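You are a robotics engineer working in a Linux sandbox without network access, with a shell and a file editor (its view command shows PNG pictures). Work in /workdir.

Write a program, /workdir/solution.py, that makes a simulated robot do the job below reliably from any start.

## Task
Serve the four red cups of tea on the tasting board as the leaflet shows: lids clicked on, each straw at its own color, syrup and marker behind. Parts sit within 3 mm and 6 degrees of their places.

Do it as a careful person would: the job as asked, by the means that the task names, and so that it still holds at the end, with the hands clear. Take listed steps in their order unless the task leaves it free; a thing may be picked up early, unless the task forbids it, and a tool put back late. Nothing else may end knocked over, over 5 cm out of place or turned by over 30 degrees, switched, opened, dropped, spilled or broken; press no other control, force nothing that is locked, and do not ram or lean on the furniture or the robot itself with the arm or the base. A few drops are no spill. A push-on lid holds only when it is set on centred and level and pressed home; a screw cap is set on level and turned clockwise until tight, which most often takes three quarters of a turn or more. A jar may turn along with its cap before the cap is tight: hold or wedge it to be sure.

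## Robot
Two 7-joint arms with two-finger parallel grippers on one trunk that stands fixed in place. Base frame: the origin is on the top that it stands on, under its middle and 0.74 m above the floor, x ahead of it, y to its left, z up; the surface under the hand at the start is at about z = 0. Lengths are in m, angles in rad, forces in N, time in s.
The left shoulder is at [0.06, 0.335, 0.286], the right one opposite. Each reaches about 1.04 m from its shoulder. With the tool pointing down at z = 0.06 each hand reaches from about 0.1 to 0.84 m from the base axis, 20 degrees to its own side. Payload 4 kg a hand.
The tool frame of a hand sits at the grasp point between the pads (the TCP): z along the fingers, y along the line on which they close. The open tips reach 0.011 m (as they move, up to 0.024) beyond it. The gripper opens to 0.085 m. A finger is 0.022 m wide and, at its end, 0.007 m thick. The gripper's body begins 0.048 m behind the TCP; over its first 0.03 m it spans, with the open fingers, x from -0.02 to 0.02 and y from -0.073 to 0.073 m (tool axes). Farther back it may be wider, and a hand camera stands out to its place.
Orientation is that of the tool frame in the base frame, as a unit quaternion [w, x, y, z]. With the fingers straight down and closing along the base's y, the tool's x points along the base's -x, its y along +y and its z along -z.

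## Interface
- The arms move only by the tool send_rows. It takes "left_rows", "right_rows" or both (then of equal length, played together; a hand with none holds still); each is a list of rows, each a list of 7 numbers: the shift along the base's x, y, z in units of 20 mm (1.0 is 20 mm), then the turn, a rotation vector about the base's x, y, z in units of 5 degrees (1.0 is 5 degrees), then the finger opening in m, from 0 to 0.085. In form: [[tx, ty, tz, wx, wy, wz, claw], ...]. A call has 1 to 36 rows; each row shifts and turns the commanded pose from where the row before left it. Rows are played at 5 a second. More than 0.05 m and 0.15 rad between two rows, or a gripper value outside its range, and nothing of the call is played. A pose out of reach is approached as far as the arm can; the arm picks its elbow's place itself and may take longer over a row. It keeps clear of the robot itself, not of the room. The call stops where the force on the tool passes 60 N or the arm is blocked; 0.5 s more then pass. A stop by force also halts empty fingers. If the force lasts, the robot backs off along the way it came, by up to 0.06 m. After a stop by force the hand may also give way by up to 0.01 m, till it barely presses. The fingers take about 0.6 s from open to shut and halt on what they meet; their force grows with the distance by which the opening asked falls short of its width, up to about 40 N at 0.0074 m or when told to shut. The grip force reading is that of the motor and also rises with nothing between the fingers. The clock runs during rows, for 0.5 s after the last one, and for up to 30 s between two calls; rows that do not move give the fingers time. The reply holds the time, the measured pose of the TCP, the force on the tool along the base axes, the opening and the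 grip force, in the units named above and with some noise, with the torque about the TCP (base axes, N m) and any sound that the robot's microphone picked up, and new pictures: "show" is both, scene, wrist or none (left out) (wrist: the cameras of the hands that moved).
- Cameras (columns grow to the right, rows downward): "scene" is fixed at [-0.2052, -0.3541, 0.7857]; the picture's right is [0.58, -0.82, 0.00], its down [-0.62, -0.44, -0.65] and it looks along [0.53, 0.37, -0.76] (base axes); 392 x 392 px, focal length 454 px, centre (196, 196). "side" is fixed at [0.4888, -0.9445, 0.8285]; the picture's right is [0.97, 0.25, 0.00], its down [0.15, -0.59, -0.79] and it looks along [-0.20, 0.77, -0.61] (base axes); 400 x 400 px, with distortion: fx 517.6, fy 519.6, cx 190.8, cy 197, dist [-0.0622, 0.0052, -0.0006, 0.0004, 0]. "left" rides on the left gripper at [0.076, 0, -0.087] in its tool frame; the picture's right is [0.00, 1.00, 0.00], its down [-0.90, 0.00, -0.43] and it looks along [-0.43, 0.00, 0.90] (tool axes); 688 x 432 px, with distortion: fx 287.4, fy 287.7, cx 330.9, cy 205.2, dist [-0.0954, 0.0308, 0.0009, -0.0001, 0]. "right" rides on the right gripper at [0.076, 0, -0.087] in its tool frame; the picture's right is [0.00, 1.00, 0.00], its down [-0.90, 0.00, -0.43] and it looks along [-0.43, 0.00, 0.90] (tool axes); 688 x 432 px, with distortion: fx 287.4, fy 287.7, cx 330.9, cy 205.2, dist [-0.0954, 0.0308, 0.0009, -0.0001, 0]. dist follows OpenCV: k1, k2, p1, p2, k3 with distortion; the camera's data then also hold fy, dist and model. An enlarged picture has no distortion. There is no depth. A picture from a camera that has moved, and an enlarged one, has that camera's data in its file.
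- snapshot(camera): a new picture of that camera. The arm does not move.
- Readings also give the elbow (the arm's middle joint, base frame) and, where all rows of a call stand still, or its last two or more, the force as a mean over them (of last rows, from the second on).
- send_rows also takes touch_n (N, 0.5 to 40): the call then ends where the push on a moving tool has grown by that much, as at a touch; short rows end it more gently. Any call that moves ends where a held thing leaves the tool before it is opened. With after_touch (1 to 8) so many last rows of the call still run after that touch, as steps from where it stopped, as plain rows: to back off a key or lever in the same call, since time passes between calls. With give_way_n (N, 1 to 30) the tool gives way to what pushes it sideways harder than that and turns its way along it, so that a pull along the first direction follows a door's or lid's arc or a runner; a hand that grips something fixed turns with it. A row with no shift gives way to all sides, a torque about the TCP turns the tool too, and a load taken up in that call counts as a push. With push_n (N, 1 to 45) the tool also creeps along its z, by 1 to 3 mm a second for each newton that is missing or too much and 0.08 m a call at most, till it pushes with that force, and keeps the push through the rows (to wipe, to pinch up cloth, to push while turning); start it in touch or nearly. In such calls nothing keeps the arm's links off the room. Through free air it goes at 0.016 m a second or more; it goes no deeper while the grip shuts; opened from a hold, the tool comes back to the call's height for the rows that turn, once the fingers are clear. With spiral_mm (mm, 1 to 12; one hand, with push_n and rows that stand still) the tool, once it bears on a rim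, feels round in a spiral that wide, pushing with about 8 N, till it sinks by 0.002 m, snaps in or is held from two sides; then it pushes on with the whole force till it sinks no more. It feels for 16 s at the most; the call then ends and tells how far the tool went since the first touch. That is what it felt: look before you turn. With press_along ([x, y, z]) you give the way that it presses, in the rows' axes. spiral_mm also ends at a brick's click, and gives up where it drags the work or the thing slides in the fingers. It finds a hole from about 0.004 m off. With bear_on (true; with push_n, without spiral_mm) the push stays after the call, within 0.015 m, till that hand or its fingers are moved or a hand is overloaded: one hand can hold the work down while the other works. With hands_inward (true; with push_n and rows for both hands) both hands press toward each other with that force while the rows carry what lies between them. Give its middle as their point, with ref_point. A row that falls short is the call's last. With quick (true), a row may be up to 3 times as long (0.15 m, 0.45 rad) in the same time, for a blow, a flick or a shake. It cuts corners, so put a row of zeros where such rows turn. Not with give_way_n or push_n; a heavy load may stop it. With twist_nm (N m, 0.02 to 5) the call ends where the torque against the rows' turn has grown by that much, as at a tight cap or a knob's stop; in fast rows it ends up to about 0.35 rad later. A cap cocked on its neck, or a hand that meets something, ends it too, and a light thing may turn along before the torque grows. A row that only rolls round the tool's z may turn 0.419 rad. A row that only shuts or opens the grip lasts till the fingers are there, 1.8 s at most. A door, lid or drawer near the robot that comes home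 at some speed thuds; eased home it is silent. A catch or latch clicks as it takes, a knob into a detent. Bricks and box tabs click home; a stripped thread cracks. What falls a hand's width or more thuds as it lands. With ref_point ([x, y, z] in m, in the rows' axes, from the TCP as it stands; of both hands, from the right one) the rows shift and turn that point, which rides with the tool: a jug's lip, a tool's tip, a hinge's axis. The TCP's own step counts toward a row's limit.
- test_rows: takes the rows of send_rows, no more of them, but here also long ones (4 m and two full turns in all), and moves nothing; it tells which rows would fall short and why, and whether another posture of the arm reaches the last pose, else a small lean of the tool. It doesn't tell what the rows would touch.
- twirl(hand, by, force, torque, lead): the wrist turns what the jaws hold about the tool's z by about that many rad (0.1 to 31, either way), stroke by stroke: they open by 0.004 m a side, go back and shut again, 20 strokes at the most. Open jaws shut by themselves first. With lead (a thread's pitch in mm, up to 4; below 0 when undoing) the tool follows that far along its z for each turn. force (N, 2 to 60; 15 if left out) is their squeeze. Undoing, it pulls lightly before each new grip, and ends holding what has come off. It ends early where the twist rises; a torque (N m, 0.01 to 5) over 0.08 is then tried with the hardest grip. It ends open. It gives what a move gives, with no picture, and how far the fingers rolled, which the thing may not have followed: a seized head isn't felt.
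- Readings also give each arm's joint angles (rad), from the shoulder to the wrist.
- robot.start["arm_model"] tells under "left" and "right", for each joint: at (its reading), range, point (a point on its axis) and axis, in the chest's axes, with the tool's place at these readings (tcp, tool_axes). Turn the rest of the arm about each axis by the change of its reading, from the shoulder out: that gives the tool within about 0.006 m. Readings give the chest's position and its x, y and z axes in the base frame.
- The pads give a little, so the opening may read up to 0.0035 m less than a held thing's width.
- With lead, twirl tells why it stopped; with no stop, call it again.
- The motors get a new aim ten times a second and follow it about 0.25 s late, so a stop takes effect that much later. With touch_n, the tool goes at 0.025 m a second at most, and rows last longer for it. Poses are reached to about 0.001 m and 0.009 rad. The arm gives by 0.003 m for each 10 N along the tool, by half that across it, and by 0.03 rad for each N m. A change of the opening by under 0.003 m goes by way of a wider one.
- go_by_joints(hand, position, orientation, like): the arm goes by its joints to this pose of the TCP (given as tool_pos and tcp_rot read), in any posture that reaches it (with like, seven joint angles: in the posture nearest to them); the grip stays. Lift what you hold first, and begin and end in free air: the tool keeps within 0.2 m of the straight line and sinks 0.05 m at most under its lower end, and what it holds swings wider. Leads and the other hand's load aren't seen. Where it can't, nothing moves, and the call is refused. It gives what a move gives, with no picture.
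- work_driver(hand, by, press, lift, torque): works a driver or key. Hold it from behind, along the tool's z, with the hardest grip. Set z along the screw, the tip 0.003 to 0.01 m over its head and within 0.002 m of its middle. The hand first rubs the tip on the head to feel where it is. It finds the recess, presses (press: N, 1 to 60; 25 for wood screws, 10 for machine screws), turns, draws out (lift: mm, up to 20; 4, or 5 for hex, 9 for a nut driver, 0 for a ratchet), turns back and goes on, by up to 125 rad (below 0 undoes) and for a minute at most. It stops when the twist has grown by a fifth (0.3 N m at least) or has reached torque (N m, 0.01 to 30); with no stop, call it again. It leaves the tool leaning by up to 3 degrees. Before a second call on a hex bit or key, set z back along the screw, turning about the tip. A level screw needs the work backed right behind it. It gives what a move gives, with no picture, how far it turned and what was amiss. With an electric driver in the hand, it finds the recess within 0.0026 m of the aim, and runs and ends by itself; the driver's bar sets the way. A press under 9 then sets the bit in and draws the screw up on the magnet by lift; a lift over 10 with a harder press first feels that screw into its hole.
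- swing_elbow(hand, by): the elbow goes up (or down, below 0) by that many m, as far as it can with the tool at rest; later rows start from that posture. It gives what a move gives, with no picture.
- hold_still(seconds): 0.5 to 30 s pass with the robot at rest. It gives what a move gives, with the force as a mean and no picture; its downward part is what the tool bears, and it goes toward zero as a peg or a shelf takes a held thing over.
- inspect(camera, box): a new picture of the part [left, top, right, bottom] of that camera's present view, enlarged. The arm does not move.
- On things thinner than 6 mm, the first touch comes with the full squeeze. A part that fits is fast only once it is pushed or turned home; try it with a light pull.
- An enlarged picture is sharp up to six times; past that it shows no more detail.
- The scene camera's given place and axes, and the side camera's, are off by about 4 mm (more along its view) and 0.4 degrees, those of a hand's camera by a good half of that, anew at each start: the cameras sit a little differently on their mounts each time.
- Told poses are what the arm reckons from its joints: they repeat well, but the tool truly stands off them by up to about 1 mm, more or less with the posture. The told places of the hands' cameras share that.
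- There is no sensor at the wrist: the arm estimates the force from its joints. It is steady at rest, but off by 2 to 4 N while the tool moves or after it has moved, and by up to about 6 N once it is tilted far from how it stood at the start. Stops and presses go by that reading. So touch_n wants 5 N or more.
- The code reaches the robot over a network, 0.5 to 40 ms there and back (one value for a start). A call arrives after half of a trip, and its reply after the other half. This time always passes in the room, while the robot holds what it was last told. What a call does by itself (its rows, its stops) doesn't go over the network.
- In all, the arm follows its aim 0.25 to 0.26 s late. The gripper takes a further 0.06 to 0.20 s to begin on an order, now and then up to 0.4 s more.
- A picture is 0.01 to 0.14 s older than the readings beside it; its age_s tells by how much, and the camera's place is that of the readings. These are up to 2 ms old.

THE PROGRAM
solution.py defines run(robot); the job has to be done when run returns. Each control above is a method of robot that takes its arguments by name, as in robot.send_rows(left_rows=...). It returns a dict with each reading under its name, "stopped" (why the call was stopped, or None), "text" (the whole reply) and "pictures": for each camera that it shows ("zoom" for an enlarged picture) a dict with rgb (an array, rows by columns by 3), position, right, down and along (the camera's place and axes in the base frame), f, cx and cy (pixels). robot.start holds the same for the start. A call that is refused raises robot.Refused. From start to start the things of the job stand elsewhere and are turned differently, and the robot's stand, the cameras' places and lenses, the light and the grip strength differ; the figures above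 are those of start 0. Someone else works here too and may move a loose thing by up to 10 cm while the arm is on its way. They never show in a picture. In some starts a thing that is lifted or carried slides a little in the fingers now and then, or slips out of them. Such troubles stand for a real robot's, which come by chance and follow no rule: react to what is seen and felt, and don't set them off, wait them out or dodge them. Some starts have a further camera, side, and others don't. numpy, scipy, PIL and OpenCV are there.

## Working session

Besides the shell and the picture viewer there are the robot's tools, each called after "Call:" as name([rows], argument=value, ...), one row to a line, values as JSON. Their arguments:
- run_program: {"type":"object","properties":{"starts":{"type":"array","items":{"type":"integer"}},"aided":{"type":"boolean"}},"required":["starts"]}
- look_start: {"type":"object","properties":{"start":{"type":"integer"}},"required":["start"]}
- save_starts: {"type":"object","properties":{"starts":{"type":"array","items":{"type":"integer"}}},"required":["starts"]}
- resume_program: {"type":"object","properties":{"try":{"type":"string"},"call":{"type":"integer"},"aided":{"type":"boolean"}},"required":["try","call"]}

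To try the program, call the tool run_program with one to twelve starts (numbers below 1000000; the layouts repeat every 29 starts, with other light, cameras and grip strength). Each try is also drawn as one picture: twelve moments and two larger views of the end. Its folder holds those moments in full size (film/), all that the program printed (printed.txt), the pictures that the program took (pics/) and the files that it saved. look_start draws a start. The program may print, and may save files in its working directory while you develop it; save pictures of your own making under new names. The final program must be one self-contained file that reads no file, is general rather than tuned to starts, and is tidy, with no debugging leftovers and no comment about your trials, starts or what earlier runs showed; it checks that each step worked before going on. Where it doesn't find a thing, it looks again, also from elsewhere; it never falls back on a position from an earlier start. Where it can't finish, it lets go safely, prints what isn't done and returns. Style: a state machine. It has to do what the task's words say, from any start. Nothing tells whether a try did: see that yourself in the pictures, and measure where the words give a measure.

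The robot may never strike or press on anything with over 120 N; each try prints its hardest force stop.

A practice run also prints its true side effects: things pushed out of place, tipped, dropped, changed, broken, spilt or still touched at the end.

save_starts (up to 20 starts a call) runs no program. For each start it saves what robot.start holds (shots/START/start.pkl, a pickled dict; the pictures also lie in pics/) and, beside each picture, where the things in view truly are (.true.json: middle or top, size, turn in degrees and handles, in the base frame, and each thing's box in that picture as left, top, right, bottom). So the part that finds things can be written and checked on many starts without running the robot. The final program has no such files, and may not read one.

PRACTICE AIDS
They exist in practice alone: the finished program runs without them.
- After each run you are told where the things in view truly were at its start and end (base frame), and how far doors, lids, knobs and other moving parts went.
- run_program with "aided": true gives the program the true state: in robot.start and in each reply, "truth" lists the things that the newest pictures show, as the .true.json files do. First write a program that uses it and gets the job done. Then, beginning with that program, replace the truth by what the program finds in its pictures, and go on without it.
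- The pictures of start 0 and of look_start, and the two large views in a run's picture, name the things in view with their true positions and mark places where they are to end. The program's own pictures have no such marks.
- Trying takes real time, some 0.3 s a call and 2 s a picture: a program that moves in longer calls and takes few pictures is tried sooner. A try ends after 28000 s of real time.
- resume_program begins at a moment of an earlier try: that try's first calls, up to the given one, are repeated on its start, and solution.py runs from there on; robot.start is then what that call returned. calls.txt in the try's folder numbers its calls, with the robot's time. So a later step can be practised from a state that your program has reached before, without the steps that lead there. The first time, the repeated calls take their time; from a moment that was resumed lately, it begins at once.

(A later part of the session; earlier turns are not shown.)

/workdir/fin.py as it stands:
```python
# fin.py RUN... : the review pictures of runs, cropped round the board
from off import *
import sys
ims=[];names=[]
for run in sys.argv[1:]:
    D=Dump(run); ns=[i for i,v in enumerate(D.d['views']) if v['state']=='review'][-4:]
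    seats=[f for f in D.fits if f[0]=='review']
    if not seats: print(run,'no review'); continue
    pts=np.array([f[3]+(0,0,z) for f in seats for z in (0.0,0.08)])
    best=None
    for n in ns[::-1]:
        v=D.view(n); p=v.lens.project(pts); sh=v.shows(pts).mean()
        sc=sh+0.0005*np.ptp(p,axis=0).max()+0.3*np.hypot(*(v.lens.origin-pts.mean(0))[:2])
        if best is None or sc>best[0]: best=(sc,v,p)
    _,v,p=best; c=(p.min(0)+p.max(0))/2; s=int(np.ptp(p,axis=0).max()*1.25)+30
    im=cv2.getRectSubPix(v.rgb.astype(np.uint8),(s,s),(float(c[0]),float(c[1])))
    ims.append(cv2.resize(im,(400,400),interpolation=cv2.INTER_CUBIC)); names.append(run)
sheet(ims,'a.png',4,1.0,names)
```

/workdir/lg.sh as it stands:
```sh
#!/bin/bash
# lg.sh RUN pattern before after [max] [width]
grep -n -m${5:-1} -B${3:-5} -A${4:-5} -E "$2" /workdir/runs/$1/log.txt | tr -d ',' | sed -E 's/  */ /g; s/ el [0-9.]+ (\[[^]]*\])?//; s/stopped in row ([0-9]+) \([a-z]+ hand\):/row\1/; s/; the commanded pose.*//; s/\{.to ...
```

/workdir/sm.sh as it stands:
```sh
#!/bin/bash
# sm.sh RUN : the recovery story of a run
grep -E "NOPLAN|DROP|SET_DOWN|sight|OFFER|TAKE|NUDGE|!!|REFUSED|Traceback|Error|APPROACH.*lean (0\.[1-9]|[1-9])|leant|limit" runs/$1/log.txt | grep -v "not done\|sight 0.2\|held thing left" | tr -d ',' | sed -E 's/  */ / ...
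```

Call:
run_program(starts=[82,83,84,85,86,87,88,89,90,91,92,93])

```text
start 82: the program ran to its end; ended at 593 s after 428 calls; force stops 0; side effects: none; picture: runs/051_start82/film.png
truly, at the start (base frame, m): tasting board middle [0.277, -0.053, 0.016], turned -88.0 degrees; sample cup middle [0.435, 0.168, 0.049], turned -90.0 degrees; reusable straw middle [0.445, -0.23, 0.055], turned -90.0 degrees; sample cup middle [0.435, 0.093, 0.049], turned -90.0 degrees; reusable straw middle [0.445, -0.158, 0.055], turned -90.0 degrees; sample cup middle [0.435, 0.018, 0.049], turned -90.0 degrees; reusable straw middle [0.445, -0.266, 0.055], turned -90.0 degrees; sample cup middle [0.435, -0.057, 0.049], turned -90.0 degrees; reusable straw middle [0.445, -0.194, 0.055], turned -90.0 degrees; syrup bottle middle [0.098, -0.047, 0.038], turned 150.0 degrees; order marker middle [0.445, -0.302, 0.057], turned -90.0 degrees; cup lid middle [0.153, -0.282, 0.007], turned -72.0 degrees; cup lid middle [0.189, 0.191, 0.007], turned -94.0 degrees; cup lid middle [0.274, -0.274, 0.007], turned -161.0 degrees; cup lid middle [0.355, 0.156, 0.007], turned 119.0 degrees; leaflet middle [0.616, 0.024, 0.133], turned -90.0 degrees
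truly, at the end (base frame, m): tasting board middle [0.277, -0.053, 0.016], turned -88.0 degrees; sample cup middle [0.248, 0.06, 0.043], turned -43.0 degrees; reusable straw middle [0.247, 0.06, 0.071], turned 0.0 degrees; sample cup middle [0.251, -0.016, 0.043], turned -94.0 degrees; reusable straw middle [0.252, -0.016, 0.071], turned -155.0 degrees; sample cup middle [0.254, -0.092, 0.043], turned -93.0 degrees; reusable straw middle [0.253, -0.092, 0.071], turned 0.0 degrees; sample cup middle [0.256, -0.168, 0.043], turned -154.0 degrees; reusable straw middle [0.256, -0.168, 0.071], turned -180.0 degrees; syrup bottle middle [0.316, 0.023, 0.052], turned 180.0 degrees; order marker middle [0.321, -0.127, 0.06], turned 105.0 degrees; cup lid middle [0.254, -0.092, 0.068], turned -42.0 degrees; cup lid middle [0.248, 0.06, 0.068], turned 145.0 degrees; cup lid middle [0.256, -0.168, 0.068], turned -161.0 degrees; cup lid middle [0.251, -0.016, 0.068], turned -137.0 degrees; bearing bridge middle [0.285, 0.475, 0.112], turned -90.0 degrees
searches 0
calls 428 views 97 clock 592.8 cpu 57 setbacks 0

start 83: the program ran to its end; ended at 566 s after 422 calls; force stops 0; side effects: none; picture: runs/051_start83/film.png
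truly, at the start (base frame, m): tasting board middle [0.298, -0.042, 0.016], turned -93.0 degrees; sample cup middle [0.435, 0.167, 0.049], turned -90.0 degrees; reusable straw middle [0.445, -0.23, 0.055], turned -90.0 degrees; sample cup middle [0.435, 0.092, 0.049], turned -90.0 degrees; reusable straw middle [0.445, -0.158, 0.055], turned -90.0 degrees; sample cup middle [0.435, 0.017, 0.049], turned -90.0 degrees; reusable straw middle [0.445, -0.266, 0.055], turned -90.0 degrees; sample cup middle [0.435, -0.058, 0.049], turned -90.0 degrees; reusable straw middle [0.445, -0.194, 0.055], turned -90.0 degrees; syrup bottle middle [0.424, -0.407, 0.038], turned -175.0 degrees; order marker middle [0.445, -0.302, 0.057], turned -90.0 degrees; cup lid middle [0.173, -0.178, 0.007], turned -99.0 degrees; cup lid middle [0.194, 0.205, 0.007], turned -63.0 degrees; cup lid middle [0.222, -0.304, 0.007], turned -54.0 degrees; cup lid middle [0.297, 0.21, 0.007], turned -79.0 degrees; dropper bottle middle [0.31, -0.515, 0.038], turned -90.0 degrees
truly, at the end (base frame, m): tasting board middle [0.298, -0.042, 0.016], turned -93.0 degrees; sample cup middle [0.278, 0.073, 0.043], turned -13.0 degrees; reusable straw middle [0.278, 0.073, 0.071], turned 23.0 degrees; sample cup middle [0.274, -0.003, 0.043], turned -154.0 degrees; reusable straw middle [0.275, -0.003, 0.071], turned 0.0 degrees; sample cup middle [0.27, -0.078, 0.043], turned -107.0 degrees; reusable straw middle [0.27, -0.078, 0.071], turned 1.0 degrees; sample cup middle [0.267, -0.154, 0.043], turned -30.0 degrees; reusable straw middle [0.267, -0.154, 0.071], turned 15.0 degrees; syrup bottle middle [0.344, 0.031, 0.052], turned -85.0 degrees; order marker middle [0.336, -0.119, 0.06], turned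 105.0 degrees; cup lid middle [0.27, -0.078, 0.068], turned -58.0 degrees; cup lid middle [0.274, -0.003, 0.068], turned 177.0 degrees; cup lid middle [0.267, -0.154, 0.068], turned -69.0 degrees; cup lid middle [0.278, 0.073, 0.068], turned -108.0 degrees; thumb knob middle [0.285, 0.531, 0.123], turned -90.0 degrees
searches 0
calls 422 views 97 clock 565.8 cpu 58 setbacks 0

start 84: the program ran to its end; ended at 712 s after 481 calls; force stops 0; side effects: none; picture: runs/051_start84/film.png
truly, at the start (base frame, m): tasting board middle [0.279, -0.043, 0.016], turned -89.0 degrees; sample cup middle [0.435, 0.168, 0.049], turned -90.0 degrees; reusable straw middle [0.445, -0.23, 0.055], turned -90.0 degrees; sample cup middle [0.435, 0.093, 0.049], turned -90.0 degrees; reusable straw middle [0.445, -0.158, 0.055], turned -90.0 degrees; sample cup middle [0.433, 0.018, 0.049], turned -88.0 degrees; reusable straw middle [0.445, -0.266, 0.055], turned -90.0 degrees; sample cup middle [0.435, -0.057, 0.049], turned -90.0 degrees; reusable straw middle [0.445, -0.194, 0.055], turned -90.0 degrees; syrup bottle middle [0.161, -0.25, 0.038], turned 156.0 degrees; order marker middle [0.445, -0.302, 0.057], turned -90.0 degrees; cup lid middle [0.243, -0.288, 0.007], turned -68.0 degrees; cup lid middle [0.232, 0.212, 0.007], turned -58.0 degrees; cup lid middle [0.344, -0.295, 0.007], turned 24.0 degrees; cup lid middle [0.353, 0.203, 0.007], turned -95.0 degrees; dropper bottle middle [0.31, -0.515, 0.038], turned -90.0 degrees
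truly, at the end (base frame, m): tasting board middle [0.279, -0.043, 0.016], turned -89.0 degrees; sample cup middle [0.252, 0.07, 0.043], turned -43.0 degrees; reusable straw middle [0.252, 0.07, 0.071], turned 0.0 degrees; sample cup middle [0.253, -0.005, 0.043], turned -94.0 degrees; reusable straw middle [0.253, -0.004, 0.071], turned 0.0 degrees; sample cup middle [0.255, -0.082, 0.043], turned -88.0 degrees; reusable straw middle [0.255, -0.083, 0.071], turned 0.0 degrees; sample cup middle [0.256, -0.157, 0.043], turned -154.0 degrees; reusable straw middle [0.257, -0.157, 0.071], turned 0.0 degrees; syrup bottle middle [0.319, 0.032, 0.052], turned 170.0 degrees; order marker middle [0.322, -0.118, 0.06], turned 105.0 degrees; cup lid middle [0.256, -0.157, 0.068], turned -69.0 degrees; cup lid middle [0.252, 0.07, 0.068], turned 137.0 degrees; cup lid middle [0.255, -0.082, 0.068], turned -17.0 degrees; cup lid middle [0.253, -0.005, 0.068], turned -77.0 degrees; bearing bridge middle [0.285, 0.475, 0.112], turned -90.0 degrees
searches 1
calls 481 views 106 clock 712.4 cpu 82 setbacks 0

start 85: the program ran to its end; ended at 601 s after 423 calls; force stops 0; side effects: none; picture: runs/051_start85/film.png
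truly, at the start (base frame, m): tasting board middle [0.265, 0.006, 0.016], turned -87.0 degrees; sample cup middle [0.385, 0.217, 0.049], turned -90.0 degrees; reusable straw middle [0.395, -0.18, 0.055], turned -90.0 degrees; sample cup middle [0.385, 0.142, 0.049], turned -90.0 degrees; reusable straw middle [0.395, -0.108, 0.055], turned -90.0 degrees; sample cup middle [0.385, 0.067, 0.049], turned -90.0 degrees; reusable straw middle [0.395, -0.216, 0.055], turned -90.0 degrees; sample cup middle [0.385, -0.008, 0.049], turned -90.0 degrees; reusable straw middle [0.395, -0.144, 0.055], turned -90.0 degrees; syrup bottle middle [0.121, -0.082, 0.038], turned -124.0 degrees; order marker middle [0.395, -0.252, 0.057], turned -90.0 degrees; cup lid middle [0.117, -0.193, 0.007], turned -98.0 degrees; cup lid middle [0.099, 0.184, 0.007], turned -87.0 degrees; cup lid middle [0.299, -0.229, 0.007], turned -87.0 degrees; cup lid middle [0.275, 0.237, 0.007], turned -105.0 degrees; leaflet middle [0.549, 0.037, 0.133], turned -95.0 degrees
truly, at the end (base frame, m): tasting board middle [0.265, 0.006, 0.016], turned -86.0 degrees; sample cup middle [0.232, 0.118, 0.043], turned 150.0 degrees; reusable straw middle [0.232, 0.119, 0.071], turned 0.0 degrees; sample cup middle [0.238, 0.043, 0.043], turned -93.0 degrees; reusable straw middle [0.238, 0.043, 0.071], turned -90.0 degrees; sample cup middle [0.243, -0.032, 0.043], turned -94.0 degrees; reusable straw middle [0.243, -0.031, 0.071], turned 0.0 degrees; sample cup middle [0.248, -0.108, 0.043], turned -153.0 degrees; reusable straw middle [0.248, -0.108, 0.071], turned 15.0 degrees; syrup bottle middle [0.302, 0.083, 0.052], turned 146.0 degrees; order marker middle [0.311, -0.067, 0.06], turned 90.0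 degrees; cup lid middle [0.243, -0.032, 0.068], turned -39.0 degrees; cup lid middle [0.238, 0.043, 0.068], turned 153.0 degrees; cup lid middle [0.248, -0.108, 0.068], turned -26.0 degrees; cup lid middle [0.232, 0.118, 0.068], turned -90.0 degrees; thumb knob middle [0.235, 0.581, 0.123], turned -90.0 degrees
searches 0
calls 423 views 97 clock 600.7 cpu 57 setbacks 0

start 86: the program ran to its end; ended at 751 s after 524 calls; force stops 0; side effects: none; picture: runs/051_start86/film.png
truly, at the start (base frame, m): tasting board middle [0.246, 0.017, 0.016], turned -82.0 degrees; sample cup middle [0.385, 0.218, 0.049], turned -90.0 degrees; reusable straw middle [0.395, -0.18, 0.055], turned -90.0 degrees; sample cup middle [0.385, 0.143, 0.049], turned -90.0 degrees; reusable straw middle [0.395, -0.108, 0.055], turned -90.0 degrees; sample cup middle [0.385, 0.068, 0.049], turned -90.0 degrees; reusable straw middle [0.395, -0.216, 0.055], turned -90.0 degrees; sample cup middle [0.385, -0.007, 0.049], turned -90.0 degrees; reusable straw middle [0.395, -0.144, 0.055], turned -90.0 degrees; syrup bottle middle [0.328, -0.341, 0.038], turned -46.0 degrees; order marker middle [0.395, -0.252, 0.057], turned -90.0 degrees; cup lid middle [0.071, -0.137, 0.007], turned -107.0 degrees; cup lid middle [0.198, 0.239, 0.007], turned -9.0 degrees; cup lid middle [0.287, -0.258, 0.007], turned -76.0 degrees; cup lid middle [0.28, 0.25, 0.007], turned -91.0 degrees; leaflet middle [0.552, -0.091, 0.133], turned -89.0 degrees
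truly, at the end (base frame, m): tasting board middle [0.246, 0.017, 0.016], turned -82.0 degrees; sample cup middle [0.204, 0.126, 0.043], turned 150.0 degrees; reusable straw middle [0.204, 0.126, 0.071], turned 0.0 degrees; sample cup middle [0.217, 0.051, 0.043], turned -94.0 degrees; reusable straw middle [0.217, 0.05, 0.071], turned -90.0 degrees; sample cup middle [0.226, -0.025, 0.043], turned -97.0 degrees; reusable straw middle [0.226, -0.025, 0.071], turned 0.0 degrees; sample cup middle [0.235, -0.099, 0.043], turned -156.0 degrees; reusable straw middle [0.235, -0.099, 0.071], turned 15.0 degrees; syrup bottle middle [0.277, 0.097, 0.052], turned 0.0 degrees; order marker middle [0.297, -0.052, 0.06], turned 90.0 degrees; cup lid middle [0.217, 0.051, 0.068], turned -46.0 degrees; cup lid middle [0.226, -0.025, 0.068], turned -12.0 degrees; cup lid middle [0.235, -0.099, 0.068], turned -94.0 degrees; cup lid middle [0.204, 0.126, 0.068], turned 29.0 degrees; cracked roller middle [0.216, 0.525, 0.077], turned -90.0 degrees
searches 2
calls 524 views 116 clock 750.9 cpu 98 setbacks 0

start 87: the program ran to its end; ended at 741 s after 522 calls; force stops 0; side effects: none; picture: runs/051_start87/film.png
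truly, at the start (base frame, m): tasting board middle [0.223, 0.005, 0.016], turned -89.0 degrees; sample cup middle [0.385, 0.218, 0.049], turned -90.0 degrees; reusable straw middle [0.395, -0.18, 0.055], turned -90.0 degrees; sample cup middle [0.385, 0.143, 0.049], turned -90.0 degrees; reusable straw middle [0.395, -0.108, 0.055], turned -90.0 degrees; sample cup middle [0.385, 0.068, 0.049], turned -90.0 degrees; reusable straw middle [0.395, -0.216, 0.055], turned -90.0 degrees; sample cup middle [0.385, -0.007, 0.049], turned -90.0 degrees; reusable straw middle [0.395, -0.144, 0.055], turned -90.0 degrees; syrup bottle middle [0.239, -0.292, 0.038], turned -80.0 degrees; order marker middle [0.395, -0.252, 0.057], turned -90.0 degrees; cup lid middle [0.138, -0.202, 0.007], turned -91.0 degrees; cup lid middle [0.057, 0.195, 0.007], turned -95.0 degrees; cup lid middle [0.336, -0.244, 0.007], turned -79.0 degrees; cup lid middle [0.217, 0.244, 0.007], turned -62.0 degrees; leaflet middle [0.558, 0.052, 0.133], turned -95.0 degrees
truly, at the end (base frame, m): tasting board middle [0.223, 0.005, 0.016], turned -89.0 degrees; sample cup middle [0.195, 0.119, 0.043], turned 151.0 degrees; reusable straw middle [0.195, 0.118, 0.071], turned 165.0 degrees; sample cup middle [0.197, 0.044, 0.043], turned -94.0 degrees; reusable straw middle [0.197, 0.043, 0.071], turned -90.0 degrees; sample cup middle [0.199, -0.032, 0.043], turned -94.0 degrees; reusable straw middle [0.199, -0.032, 0.071], turned 0.0 degrees; sample cup middle [0.2, -0.109, 0.043], turned -154.0 degrees; reusable straw middle [0.199, -0.109, 0.071], turned -180.0 degrees; syrup bottle middle [0.266, 0.08, 0.052], turned -126.0 degrees; order marker middle [0.266, -0.068, 0.06], turned 90.0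 degrees; cup lid middle [0.199, -0.032, 0.068], turned -150.0 degrees; cup lid middle [0.197, 0.044, 0.068], turned 104.0 degrees; cup lid middle [0.2, -0.109, 0.068], turned 163.0 degrees; cup lid middle [0.195, 0.119, 0.068], turned 137.0 degrees; muddler middle [0.26, -0.523, 0.053], turned -90.0 degrees
grasp: the right arm stopped: stopped in row 6 (right hand): the held thing left the tool; the commanded pose is now the measured one
searches 1
calls 522 views 107 clock 740.6 cpu 77 setbacks 1

start 88: the program ran to its end; ended at 744 s after 504 calls; force stops 0; side effects: none; picture: runs/051_start88/film.png
truly, at the start (base frame, m): tasting board middle [0.193, -0.001, 0.016], turned -83.0 degrees; sample cup middle [0.385, 0.218, 0.049], turned -90.0 degrees; reusable straw middle [0.395, -0.18, 0.055], turned -90.0 degrees; sample cup middle [0.385, 0.143, 0.049], turned -90.0 degrees; reusable straw middle [0.395, -0.108, 0.055], turned -90.0 degrees; sample cup middle [0.385, 0.068, 0.049], turned -90.0 degrees; reusable straw middle [0.395, -0.216, 0.055], turned -90.0 degrees; sample cup middle [0.385, -0.007, 0.049], turned -89.0 degrees; reusable straw middle [0.395, -0.144, 0.055], turned -90.0 degrees; syrup bottle middle [0.194, -0.302, 0.038], turned -90.0 degrees; order marker middle [0.395, -0.252, 0.057], turned -90.0 degrees; cup lid middle [0.185, -0.214, 0.007], turned -99.0 degrees; cup lid middle [0.117, 0.232, 0.007], turned -122.0 degrees; cup lid middle [0.267, -0.245, 0.007], turned 102.0 degrees; cup lid middle [0.261, 0.225, 0.007], turned -73.0 degrees; leaflet middle [0.55, 0.036, 0.133], turned -97.0 degrees
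truly, at the end (base frame, m): tasting board middle [0.193, -0.001, 0.016], turned -83.0 degrees; sample cup middle [0.154, 0.108, 0.043], turned 151.0 degrees; reusable straw middle [0.153, 0.108, 0.071], turned 0.0 degrees; sample cup middle [0.164, 0.035, 0.043], turned -74.0 degrees; reusable straw middle [0.163, 0.034, 0.071], turned 0.0 degrees; sample cup middle [0.172, -0.04, 0.043], turned -33.0 degrees; reusable straw middle [0.172, -0.041, 0.071], turned -24.0 degrees; sample cup middle [0.182, -0.116, 0.043], turned -155.0 degrees; reusable straw middle [0.182, -0.116, 0.071], turned 30.0 degrees; syrup bottle middle [0.226, 0.078, 0.052], turned -138.0 degrees; order marker middle [0.244, -0.071, 0.06], turned 10.0 degrees; cup lid middle [0.182, -0.116, 0.068], turned -146.0 degrees; cup lid middle [0.154, 0.108, 0.068], turned -121.0 degrees; cup lid middle [0.164, 0.035, 0.068], turned 62.0 degrees; thumb knob middle [0.235, 0.581, 0.123], turned -90.0 degrees; bearing bridge middle [0.235, 0.525, 0.112], turned -90.0 degrees
carry: the right arm stopped: stopped in row 8 (right hand): the held thing left the tool; the commanded pose is now the measured one
searches 1
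calls 504 views 109 clock 743.5 cpu 73 setbacks 1

start 89: the program ran to its end; ended at 617 s after 428 calls; force stops 0; side effects: none; picture: runs/051_start89/film.png
truly, at the start (base frame, m): tasting board middle [0.29, -0.05, 0.016], turned -93.0 degrees; sample cup middle [0.435, 0.167, 0.049], turned -90.0 degrees; reusable straw middle [0.445, -0.23, 0.055], turned -90.0 degrees; sample cup middle [0.435, 0.092, 0.049], turned -90.0 degrees; reusable straw middle [0.445, -0.158, 0.055], turned -90.0 degrees; sample cup middle [0.435, 0.017, 0.049], turned -90.0 degrees; reusable straw middle [0.445, -0.266, 0.055], turned -90.0 degrees; sample cup middle [0.435, -0.058, 0.049], turned -90.0 degrees; reusable straw middle [0.445, -0.194, 0.055], turned -90.0 degrees; syrup bottle middle [0.203, -0.334, 0.038], turned -135.0 degrees; order marker middle [0.445, -0.302, 0.057], turned -90.0 degrees; cup lid middle [0.245, -0.264, 0.007], turned -94.0 degrees; cup lid middle [0.102, 0.076, 0.007], turned 121.0 degrees; cup lid middle [0.346, -0.306, 0.007], turned -94.0 degrees; cup lid middle [0.274, 0.197, 0.007], turned -126.0 degrees; leaflet middle [0.618, -0.017, 0.133], turned -89.0 degrees
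truly, at the end (base frame, m): tasting board middle [0.29, -0.05, 0.016], turned -93.0 degrees; sample cup middle [0.27, 0.065, 0.043], turned -14.0 degrees; reusable straw middle [0.269, 0.065, 0.071], turned 0.0 degrees; sample cup middle [0.267, -0.011, 0.043], turned -152.0 degrees; reusable straw middle [0.266, -0.011, 0.071], turned 0.0 degrees; sample cup middle [0.263, -0.085, 0.043], turned -107.0 degrees; reusable straw middle [0.263, -0.085, 0.071], turned 0.0 degrees; sample cup middle [0.259, -0.161, 0.043], turned -45.0 degrees; reusable straw middle [0.259, -0.162, 0.071], turned 0.0 degrees; syrup bottle middle [0.335, 0.023, 0.052], turned -180.0 degrees; order marker middle [0.328, -0.126, 0.06], turned 105.0 degrees; cup lid middle [0.259, -0.161, 0.068], turned -109.0 degrees; cup lid middle [0.267, -0.011, 0.068], turned 46.0 degrees; cup lid middle [0.263, -0.085, 0.068], turned -153.0 degrees; cup lid middle [0.27, 0.065, 0.068], turned -140.0 degrees; bearing bridge middle [0.285, 0.475, 0.112], turned -90.0 degrees
searches 0
calls 428 views 97 clock 617.1 cpu 56 setbacks 0

start 90: the program ran to its end; ended at 568 s after 428 calls; force stops 0; side effects: none; picture: runs/051_start90/film.png
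truly, at the start (base frame, m): tasting board middle [0.302, -0.028, 0.016], turned -88.0 degrees; sample cup middle [0.435, 0.167, 0.049], turned -90.0 degrees; reusable straw middle [0.445, -0.23, 0.055], turned -90.0 degrees; sample cup middle [0.435, 0.092, 0.049], turned -90.0 degrees; reusable straw middle [0.445, -0.158, 0.055], turned -90.0 degrees; sample cup middle [0.435, 0.017, 0.049], turned -90.0 degrees; reusable straw middle [0.445, -0.266, 0.055], turned -90.0 degrees; sample cup middle [0.435, -0.058, 0.049], turned -90.0 degrees; reusable straw middle [0.445, -0.194, 0.055], turned -90.0 degrees; syrup bottle middle [0.307, -0.355, 0.038], turned -84.0 degrees; order marker middle [0.445, -0.302, 0.057], turned -90.0 degrees; cup lid middle [0.159, -0.177, 0.007], turned -108.0 degrees; cup lid middle [0.177, 0.09, 0.007], turned -111.0 degrees; cup lid middle [0.317, -0.283, 0.007], turned -124.0 degrees; cup lid middle [0.321, 0.196, 0.007], turned -94.0 degrees; leaflet middle [0.615, -0.006, 0.133], turned -92.0 degrees
truly, at the end (base frame, m): tasting board middle [0.302, -0.028, 0.016], turned -88.0 degrees; sample cup middle [0.273, 0.085, 0.043], turned -29.0 degrees; reusable straw middle [0.274, 0.086, 0.071], turned 0.0 degrees; sample cup middle [0.276, 0.01, 0.043], turned -94.0 degrees; reusable straw middle [0.276, 0.01, 0.071], turned 90.0 degrees; sample cup middle [0.278, -0.066, 0.043], turned -92.0 degrees; reusable straw middle [0.278, -0.066, 0.071], turned 0.0 degrees; sample cup middle [0.279, -0.142, 0.043], turned -153.0 degrees; reusable straw middle [0.279, -0.142, 0.071], turned 0.0 degrees; syrup bottle middle [0.342, 0.049, 0.052], turned -39.0 degrees; order marker middle [0.346, -0.102, 0.06], turned 105.0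 degrees; cup lid middle [0.278, -0.066, 0.068], turned -44.0 degrees; cup lid middle [0.276, 0.01, 0.068], turned 129.0 degrees; cup lid middle [0.279, -0.142, 0.068], turned -123.0 degrees; cup lid middle [0.273, 0.085, 0.068], turned -171.0 degrees; thumb knob middle [0.285, 0.531, 0.123], turned -90.0 degrees
survey: the right arm stopped: out of reach
searches 0
calls 428 views 101 clock 568.3 cpu 54 setbacks 1

start 91: the program ran to its end; ended at 577 s after 421 calls; force stops 0; side effects: none; picture: runs/051_start91/film.png
truly, at the start (base frame, m): tasting board middle [0.237, 0.003, 0.016], turned -92.0 degrees; sample cup middle [0.385, 0.217, 0.049], turned -90.0 degrees; reusable straw middle [0.395, -0.18, 0.055], turned -90.0 degrees; sample cup middle [0.385, 0.142, 0.049], turned -90.0 degrees; reusable straw middle [0.395, -0.108, 0.055], turned -90.0 degrees; sample cup middle [0.385, 0.067, 0.049], turned -90.0 degrees; reusable straw middle [0.395, -0.216, 0.055], turned -90.0 degrees; sample cup middle [0.385, -0.008, 0.049], turned -90.0 degrees; reusable straw middle [0.395, -0.144, 0.055], turned -90.0 degrees; syrup bottle middle [0.358, -0.186, 0.038], turned -104.0 degrees; order marker middle [0.395, -0.252, 0.057], turned -90.0 degrees; cup lid middle [0.143, -0.236, 0.007], turned -122.0 degrees; cup lid middle [0.108, 0.096, 0.007], turned -60.0 degrees; cup lid middle [0.281, -0.248, 0.007], turned -77.0 degrees; cup lid middle [0.183, 0.248, 0.007], turned -101.0 degrees; leaflet middle [0.551, 0.09, 0.133], turned -97.0 degrees
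truly, at the end (base frame, m): tasting board middle [0.237, 0.003, 0.016], turned -92.0 degrees; sample cup middle [0.213, 0.116, 0.043], turned 150.0 degrees; reusable straw middle [0.214, 0.116, 0.071], turned 165.0 degrees; sample cup middle [0.212, 0.043, 0.043], turned -92.0 degrees; reusable straw middle [0.212, 0.043, 0.071], turned -64.0 degrees; sample cup middle [0.209, -0.034, 0.043], turned -153.0 degrees; reusable straw middle [0.209, -0.034, 0.071], turned 0.0 degrees; sample cup middle [0.207, -0.109, 0.043], turned -45.0 degrees; reusable straw middle [0.207, -0.109, 0.071], turned -180.0 degrees; syrup bottle middle [0.281, 0.077, 0.052], turned 1.0 degrees; order marker middle [0.276, -0.073, 0.06], turned 90.0 degrees; cup lid middle [0.207, -0.109, 0.068], turned -108.0 degrees; cup lid middle [0.212, 0.043, 0.068], turned -135.0 degrees; cup lid middle [0.209, -0.034, 0.068], turned -17.0 degrees; cup lid middle [0.213, 0.116, 0.068], turned 109.0 degrees; cracked roller middle [0.216, 0.525, 0.077], turned -90.0 degrees
searches 0
calls 421 views 97 clock 576.8 cpu 57 setbacks 0

start 92: the program ran to its end; ended at 650 s after 454 calls; force stops 0; side effects: none; picture: runs/051_start92/film.png
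truly, at the start (base frame, m): tasting board middle [0.251, -0.293, 0.016], turned -86.0 degrees; sample cup middle [0.385, -0.083, 0.049], turned -90.0 degrees; reusable straw middle [0.395, -0.48, 0.055], turned -90.0 degrees; sample cup middle [0.385, -0.158, 0.049], turned -90.0 degrees; reusable straw middle [0.395, -0.408, 0.055], turned -90.0 degrees; sample cup middle [0.384, -0.231, 0.049], turned -94.0 degrees; reusable straw middle [0.395, -0.516, 0.055], turned -90.0 degrees; sample cup middle [0.385, -0.308, 0.049], turned -90.0 degrees; reusable straw middle [0.395, -0.444, 0.055], turned -90.0 degrees; syrup bottle middle [0.082, -0.625, 0.038], turned 169.0 degrees; order marker middle [0.395, -0.552, 0.057], turned -90.0 degrees; cup lid middle [0.068, -0.467, 0.007], turned -104.0 degrees; cup lid middle [0.067, -0.09, 0.007], turned -63.0 degrees; cup lid middle [0.213, -0.519, 0.007], turned -70.0 degrees; cup lid middle [0.254, -0.051, 0.007], turned -81.0 degrees; thumb knob middle [0.235, 0.169, 0.123], turned -90.0 degrees
truly, at the end (base frame, m): tasting board middle [0.251, -0.293, 0.016], turned -86.0 degrees; sample cup middle [0.218, -0.182, 0.043], turned -30.0 degrees; reusable straw middle [0.217, -0.183, 0.071], turned -2.0 degrees; sample cup middle [0.224, -0.258, 0.043], turned -151.0 degrees; reusable straw middle [0.224, -0.259, 0.071], turned 0.0 degrees; sample cup middle [0.229, -0.333, 0.043], turned -94.0 degrees; reusable straw middle [0.229, -0.333, 0.071], turned 120.0 degrees; sample cup middle [0.235, -0.409, 0.043], turned -87.0 degrees; reusable straw middle [0.235, -0.409, 0.071], turned -75.0 degrees; syrup bottle middle [0.287, -0.215, 0.052], turned -74.0 degrees; order marker middle [0.299, -0.364, 0.06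], turned 90.0 degrees; cup lid middle [0.229, -0.333, 0.068], turned -59.0 degrees; cup lid middle [0.224, -0.258, 0.068], turned 27.0 degrees; cup lid middle [0.235, -0.409, 0.068], turned -40.0 degrees; cup lid middle [0.218, -0.182, 0.068], turned -81.0 degrees; dropper bottle middle [0.26, -0.765, 0.038], turned -90.0 degrees
searches 1
calls 454 views 107 clock 649.5 cpu 60 setbacks 0

start 93: the program ran to its end; ended at 584 s after 417 calls; force stops 0; side effects: none; picture: runs/051_start93/film.png
truly, at the start (base frame, m): tasting board middle [0.201, -0.1, 0.016], turned -90.0 degrees; sample cup middle [0.335, 0.118, 0.049], turned -90.0 degrees; reusable straw middle [0.345, -0.28, 0.055], turned -90.0 degrees; sample cup middle [0.335, 0.043, 0.049], turned -90.0 degrees; reusable straw middle [0.345, -0.208, 0.055], turned -90.0 degrees; sample cup middle [0.335, -0.032, 0.049], turned -90.0 degrees; reusable straw middle [0.345, -0.316, 0.055], turned -90.0 degrees; sample cup middle [0.335, -0.107, 0.049], turned -90.0 degrees; reusable straw middle [0.345, -0.244, 0.055], turned -90.0 degrees; syrup bottle middle [0.482, -0.41, 0.038], turned -90.0 degrees; order marker middle [0.345, -0.352, 0.057], turned -90.0 degrees; cup lid middle [-0.004, -0.214, 0.007], turned -118.0 degrees; cup lid middle [0.122, 0.139, 0.007], turned -83.0 degrees; cup lid middle [0.269, -0.331, 0.007], turned -101.0 degrees; cup lid middle [0.2, 0.115, 0.007], turned -85.0 degrees; leaflet middle [0.512, -0.078, 0.133], turned -88.0 degrees
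truly, at the end (base frame, m): tasting board middle [0.201, -0.1, 0.016], turned -90.0 degrees; sample cup middle [0.178, 0.014, 0.043], turned -45.0 degrees; reusable straw middle [0.178, 0.014, 0.071], turned 153.0 degrees; sample cup middle [0.177, -0.061, 0.043], turned -153.0 degrees; reusable straw middle [0.176, -0.062, 0.071], turned 180.0 degrees; sample cup middle [0.177, -0.137, 0.043], turned -91.0 degrees; reusable straw middle [0.176, -0.137, 0.071], turned -159.0 degrees; sample cup middle [0.175, -0.214, 0.043], turned 15.0 degrees; reusable straw middle [0.176, -0.214, 0.071], turned -75.0 degrees; syrup bottle middle [0.245, -0.024, 0.052], turned 120.0 degrees; order marker middle [0.243, -0.174, 0.06], turned -45.0 degrees; cup lid middle [0.177, -0.137, 0.068], turned -58.0 degrees; cup lid middle [0.177, -0.061, 0.068], turned -164.0 degrees; cup lid middle [0.175, -0.214, 0.068], turned -170.0 degrees; cup lid middle [0.178, 0.014, 0.068], turned -146.0 degrees; thumb knob middle [0.185, 0.481, 0.123], turned -90.0 degrees
searches 0
calls 417 views 97 clock 583.7 cpu 53 setbacks 0
```

```bash
cd /workdir && cp -r src src_051 && for s in 84 86 87 88 90 92; do echo == $s; ./sm.sh 051_start$s 170; done; ./lg.sh 051_start90 "out of reach" 6 8 1 200; python3 fin.py 051_start{82,83,84,85,86,87,88,89,90,91,92,93}
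```

```text
== 84
 409.3 sight 0.05 lid [56 57 58 59] 0.77 [274.2 186.9 6.2] lean 0 
== 86
 233.6 sight 0.05 lid [38 39 40 41] 0.69 [130.4 283.5 6.3] lean 0 
 253.9 SET_DOWN
 308.1 sight 0.05 lid [48 49 50 51] 0.77 [219.0 -200.1 6.3] lean 0 
== 87
 244.5 sight 0.05 lid [39 40 41 42] 0.78 [55.6 195.7 6.3] lean 1 
== 88
 612.4 sight 0.05 marker [93 94 95 96] 0.67 [342.6 -131.6 8.6] lean 85 
 627.2 APPROACH the marker left cost 7.4 yaw 1.68 slant -1.48 h 0.061 [348.1 -181.1 4.1] lean 1.48
 644.0 OFFER
 657.1 TAKE
== 90
 21.8 !! survey: the right arm stopped: out of reach
== 92
 304.5 SET_DOWN
 377.8 sight 0.05 lid [57 58 59 60] 0.77 [251.6 -529.2 6.6] lean 1 
3- 7.8 #4 r 5r [326.8 -150.3 344.7] F [-1.2 -0.1 2.0] w 0.0851 0.0
4- 9.9 #7 r 6r [415.0 -243.9 342.6] F [0.1 -0.9 2.6] w 0.0851 0.0
5- 12.1 #10 r 8r [383.4 -75.4 203.7] F [-0.4 -1.9 0.6] w 0.0851 0.1
6- 16.1 #13 r 17r [275.8 -62.5 223.4] F [-0.3 -0.5 1.8] w 0.0851 0.1 
7- 20.2 #16 r 11r [269.2 -38.0 224.3] F [-0.4 -1.5 1.5] w 0.0851 0.0 
8- 21.8 #19 r 22r [269.3 -38.0 224.3] F [-0.5 -1.3 1.6] w 0.0851 0.0 
9: 21.8 !! survey: the right arm stopped: out of reach
10- 21.8 RECOVER
11- 21.8 SURVEY
12- 26.8 #21 r 22r [347.1 -596.1 359.0] F [0.8 0.5 1.9] w 0.0851 0.1 
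13- 33.6 #22 go_by_joints [347.0 -595.8 359.8] el [0.1121 -0.3878 0.6988] [-0.77 0.19 -0.03 1.48 0.01 1.48 2.33] 
14- 36.6 #24 r 12r [414.9 -244.8 342.9] F [0.3 -0.1 1.0] w 0.0851 0.1 
15- 38.8 #27 r 8r [382.7 -78.1 203.6] F [-1.1 -0.7 0.2] w 0.0851 0.2
16- 42.9 #30 r 17r [275.9 -63.3 223.9] F [-0.6 -0.5 1.7] w 0.0851 0.0 
17- 45.7 #33 r 11r [269.2 -37.8 223.1] F [-0.4 -0.5 1.1] w 0.0851 0.2 
```

View /workdir/a.png

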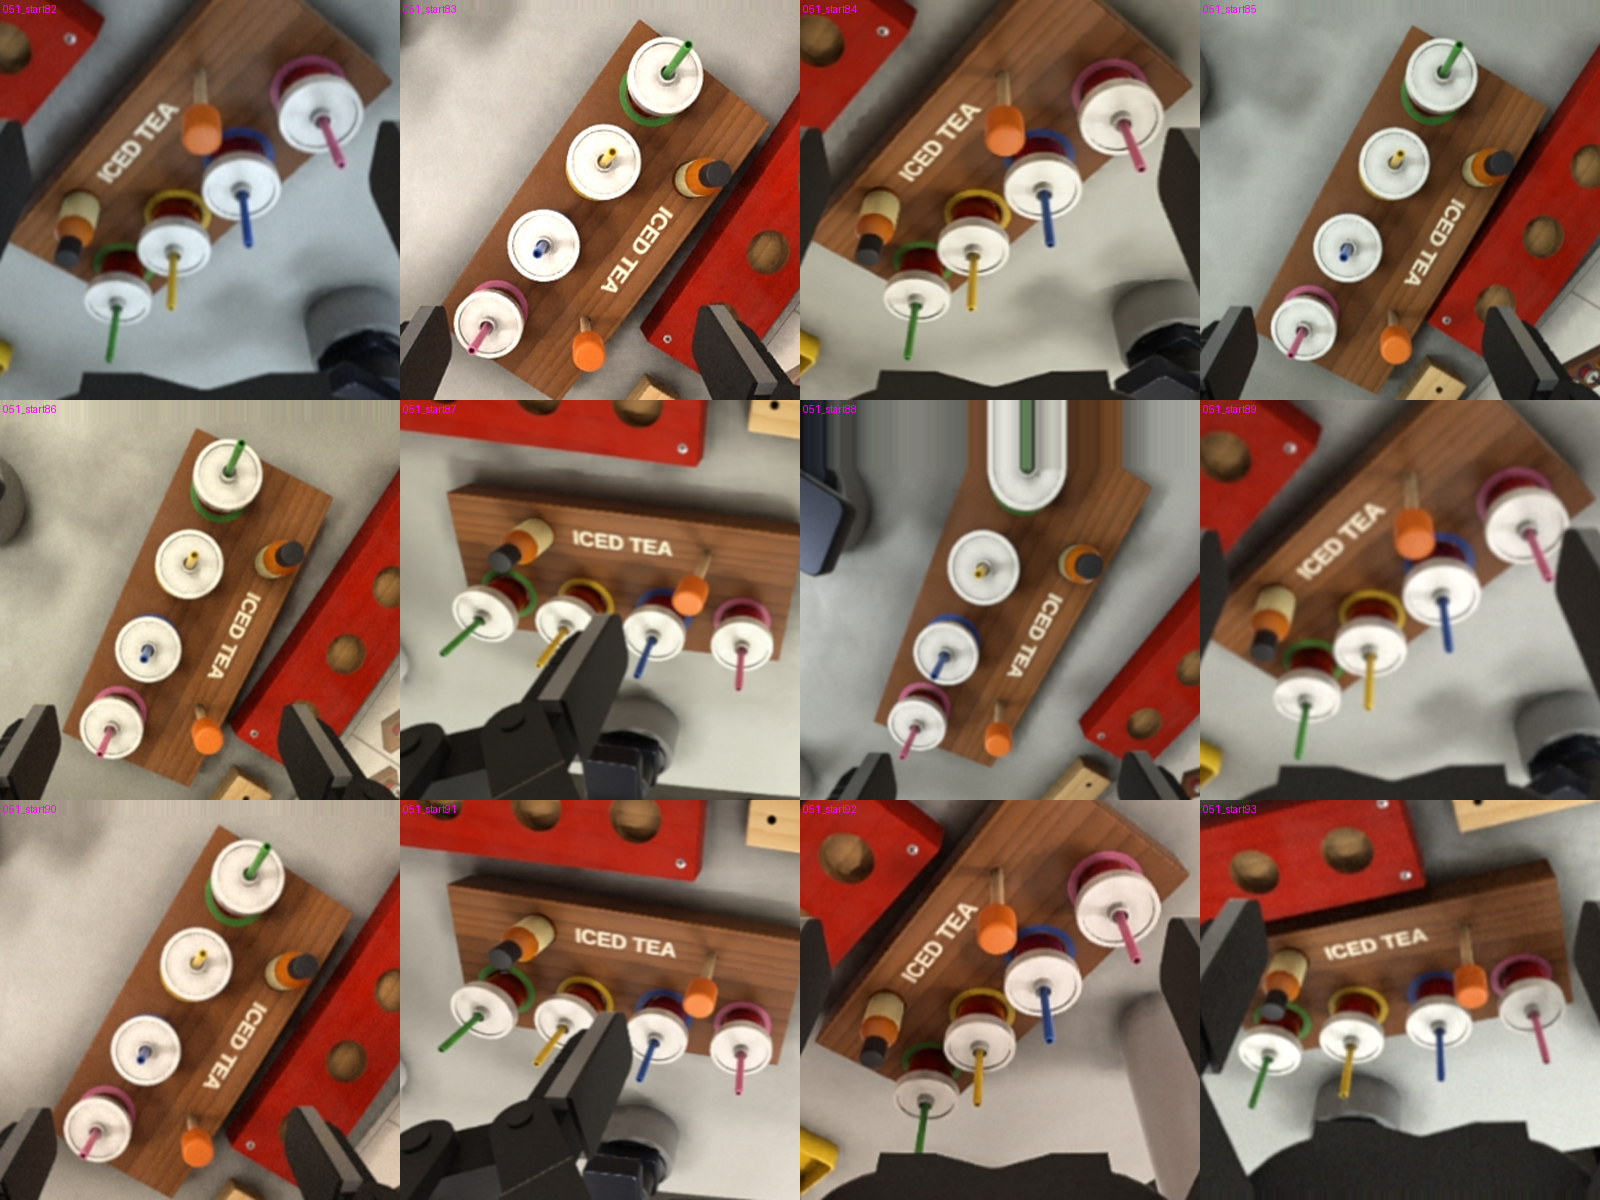

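```bash
cd /workdir && sed -n 6,13p runs/051_start90/log.txt | cut -c1-420; grep -n "^ *19\b\|^ *18\b" runs/051_start90/calls.txt | cut -c1-400; grep -c "out of reach" runs/0[4-5]*/log.txt | grep -v ":0"
```

```text
  16.1    #13 r 17r [275.8, -62.5, 223.4] F [-0.3, -0.5, 1.8] w 0.0851 0.1 el 0.68 [3.05, -0.36, 1.93, 1.97, 0.39, 1.07, 0.29]  
  20.2    #16 r 11r [269.2, -38.0, 224.3] F [-0.4, -1.5, 1.5] w 0.0851 0.0 el 0.62 [3.06, -0.66, 1.59, 1.93, 0.7, 1.27, -1.27]  
  21.8    #19 r 22r [269.3, -38.0, 224.3] F [-0.5, -1.3, 1.6] w 0.0851 0.0 el 0.62 [3.06, -0.66, 1.59, 1.93, 0.7, 1.27, -1.26]  
  21.8 !! survey: the right arm stopped: out of reach
  21.8 RECOVER
  21.8 SURVEY
  26.8    #21 r 22r [347.1, -596.1, 359.0] F [0.8, 0.5, 1.9] w 0.0851 0.1 el 0.53 [1.6, -0.98, 1.06, 1.51, 0.94, 2.03, 1.31]  
  33.6    #22 go_by_joints  [347.0, -595.8, 359.8] el [0.1121, -0.3878, 0.6988] [-0.77, 0.19, -0.03, 1.48, 0.01, 1.48, 2.33] 
18:18 21.0 s test_rows
19:19 21.8 s send_rows
runs/046_start72/log.txt:3
runs/051_start90/log.txt:1
```

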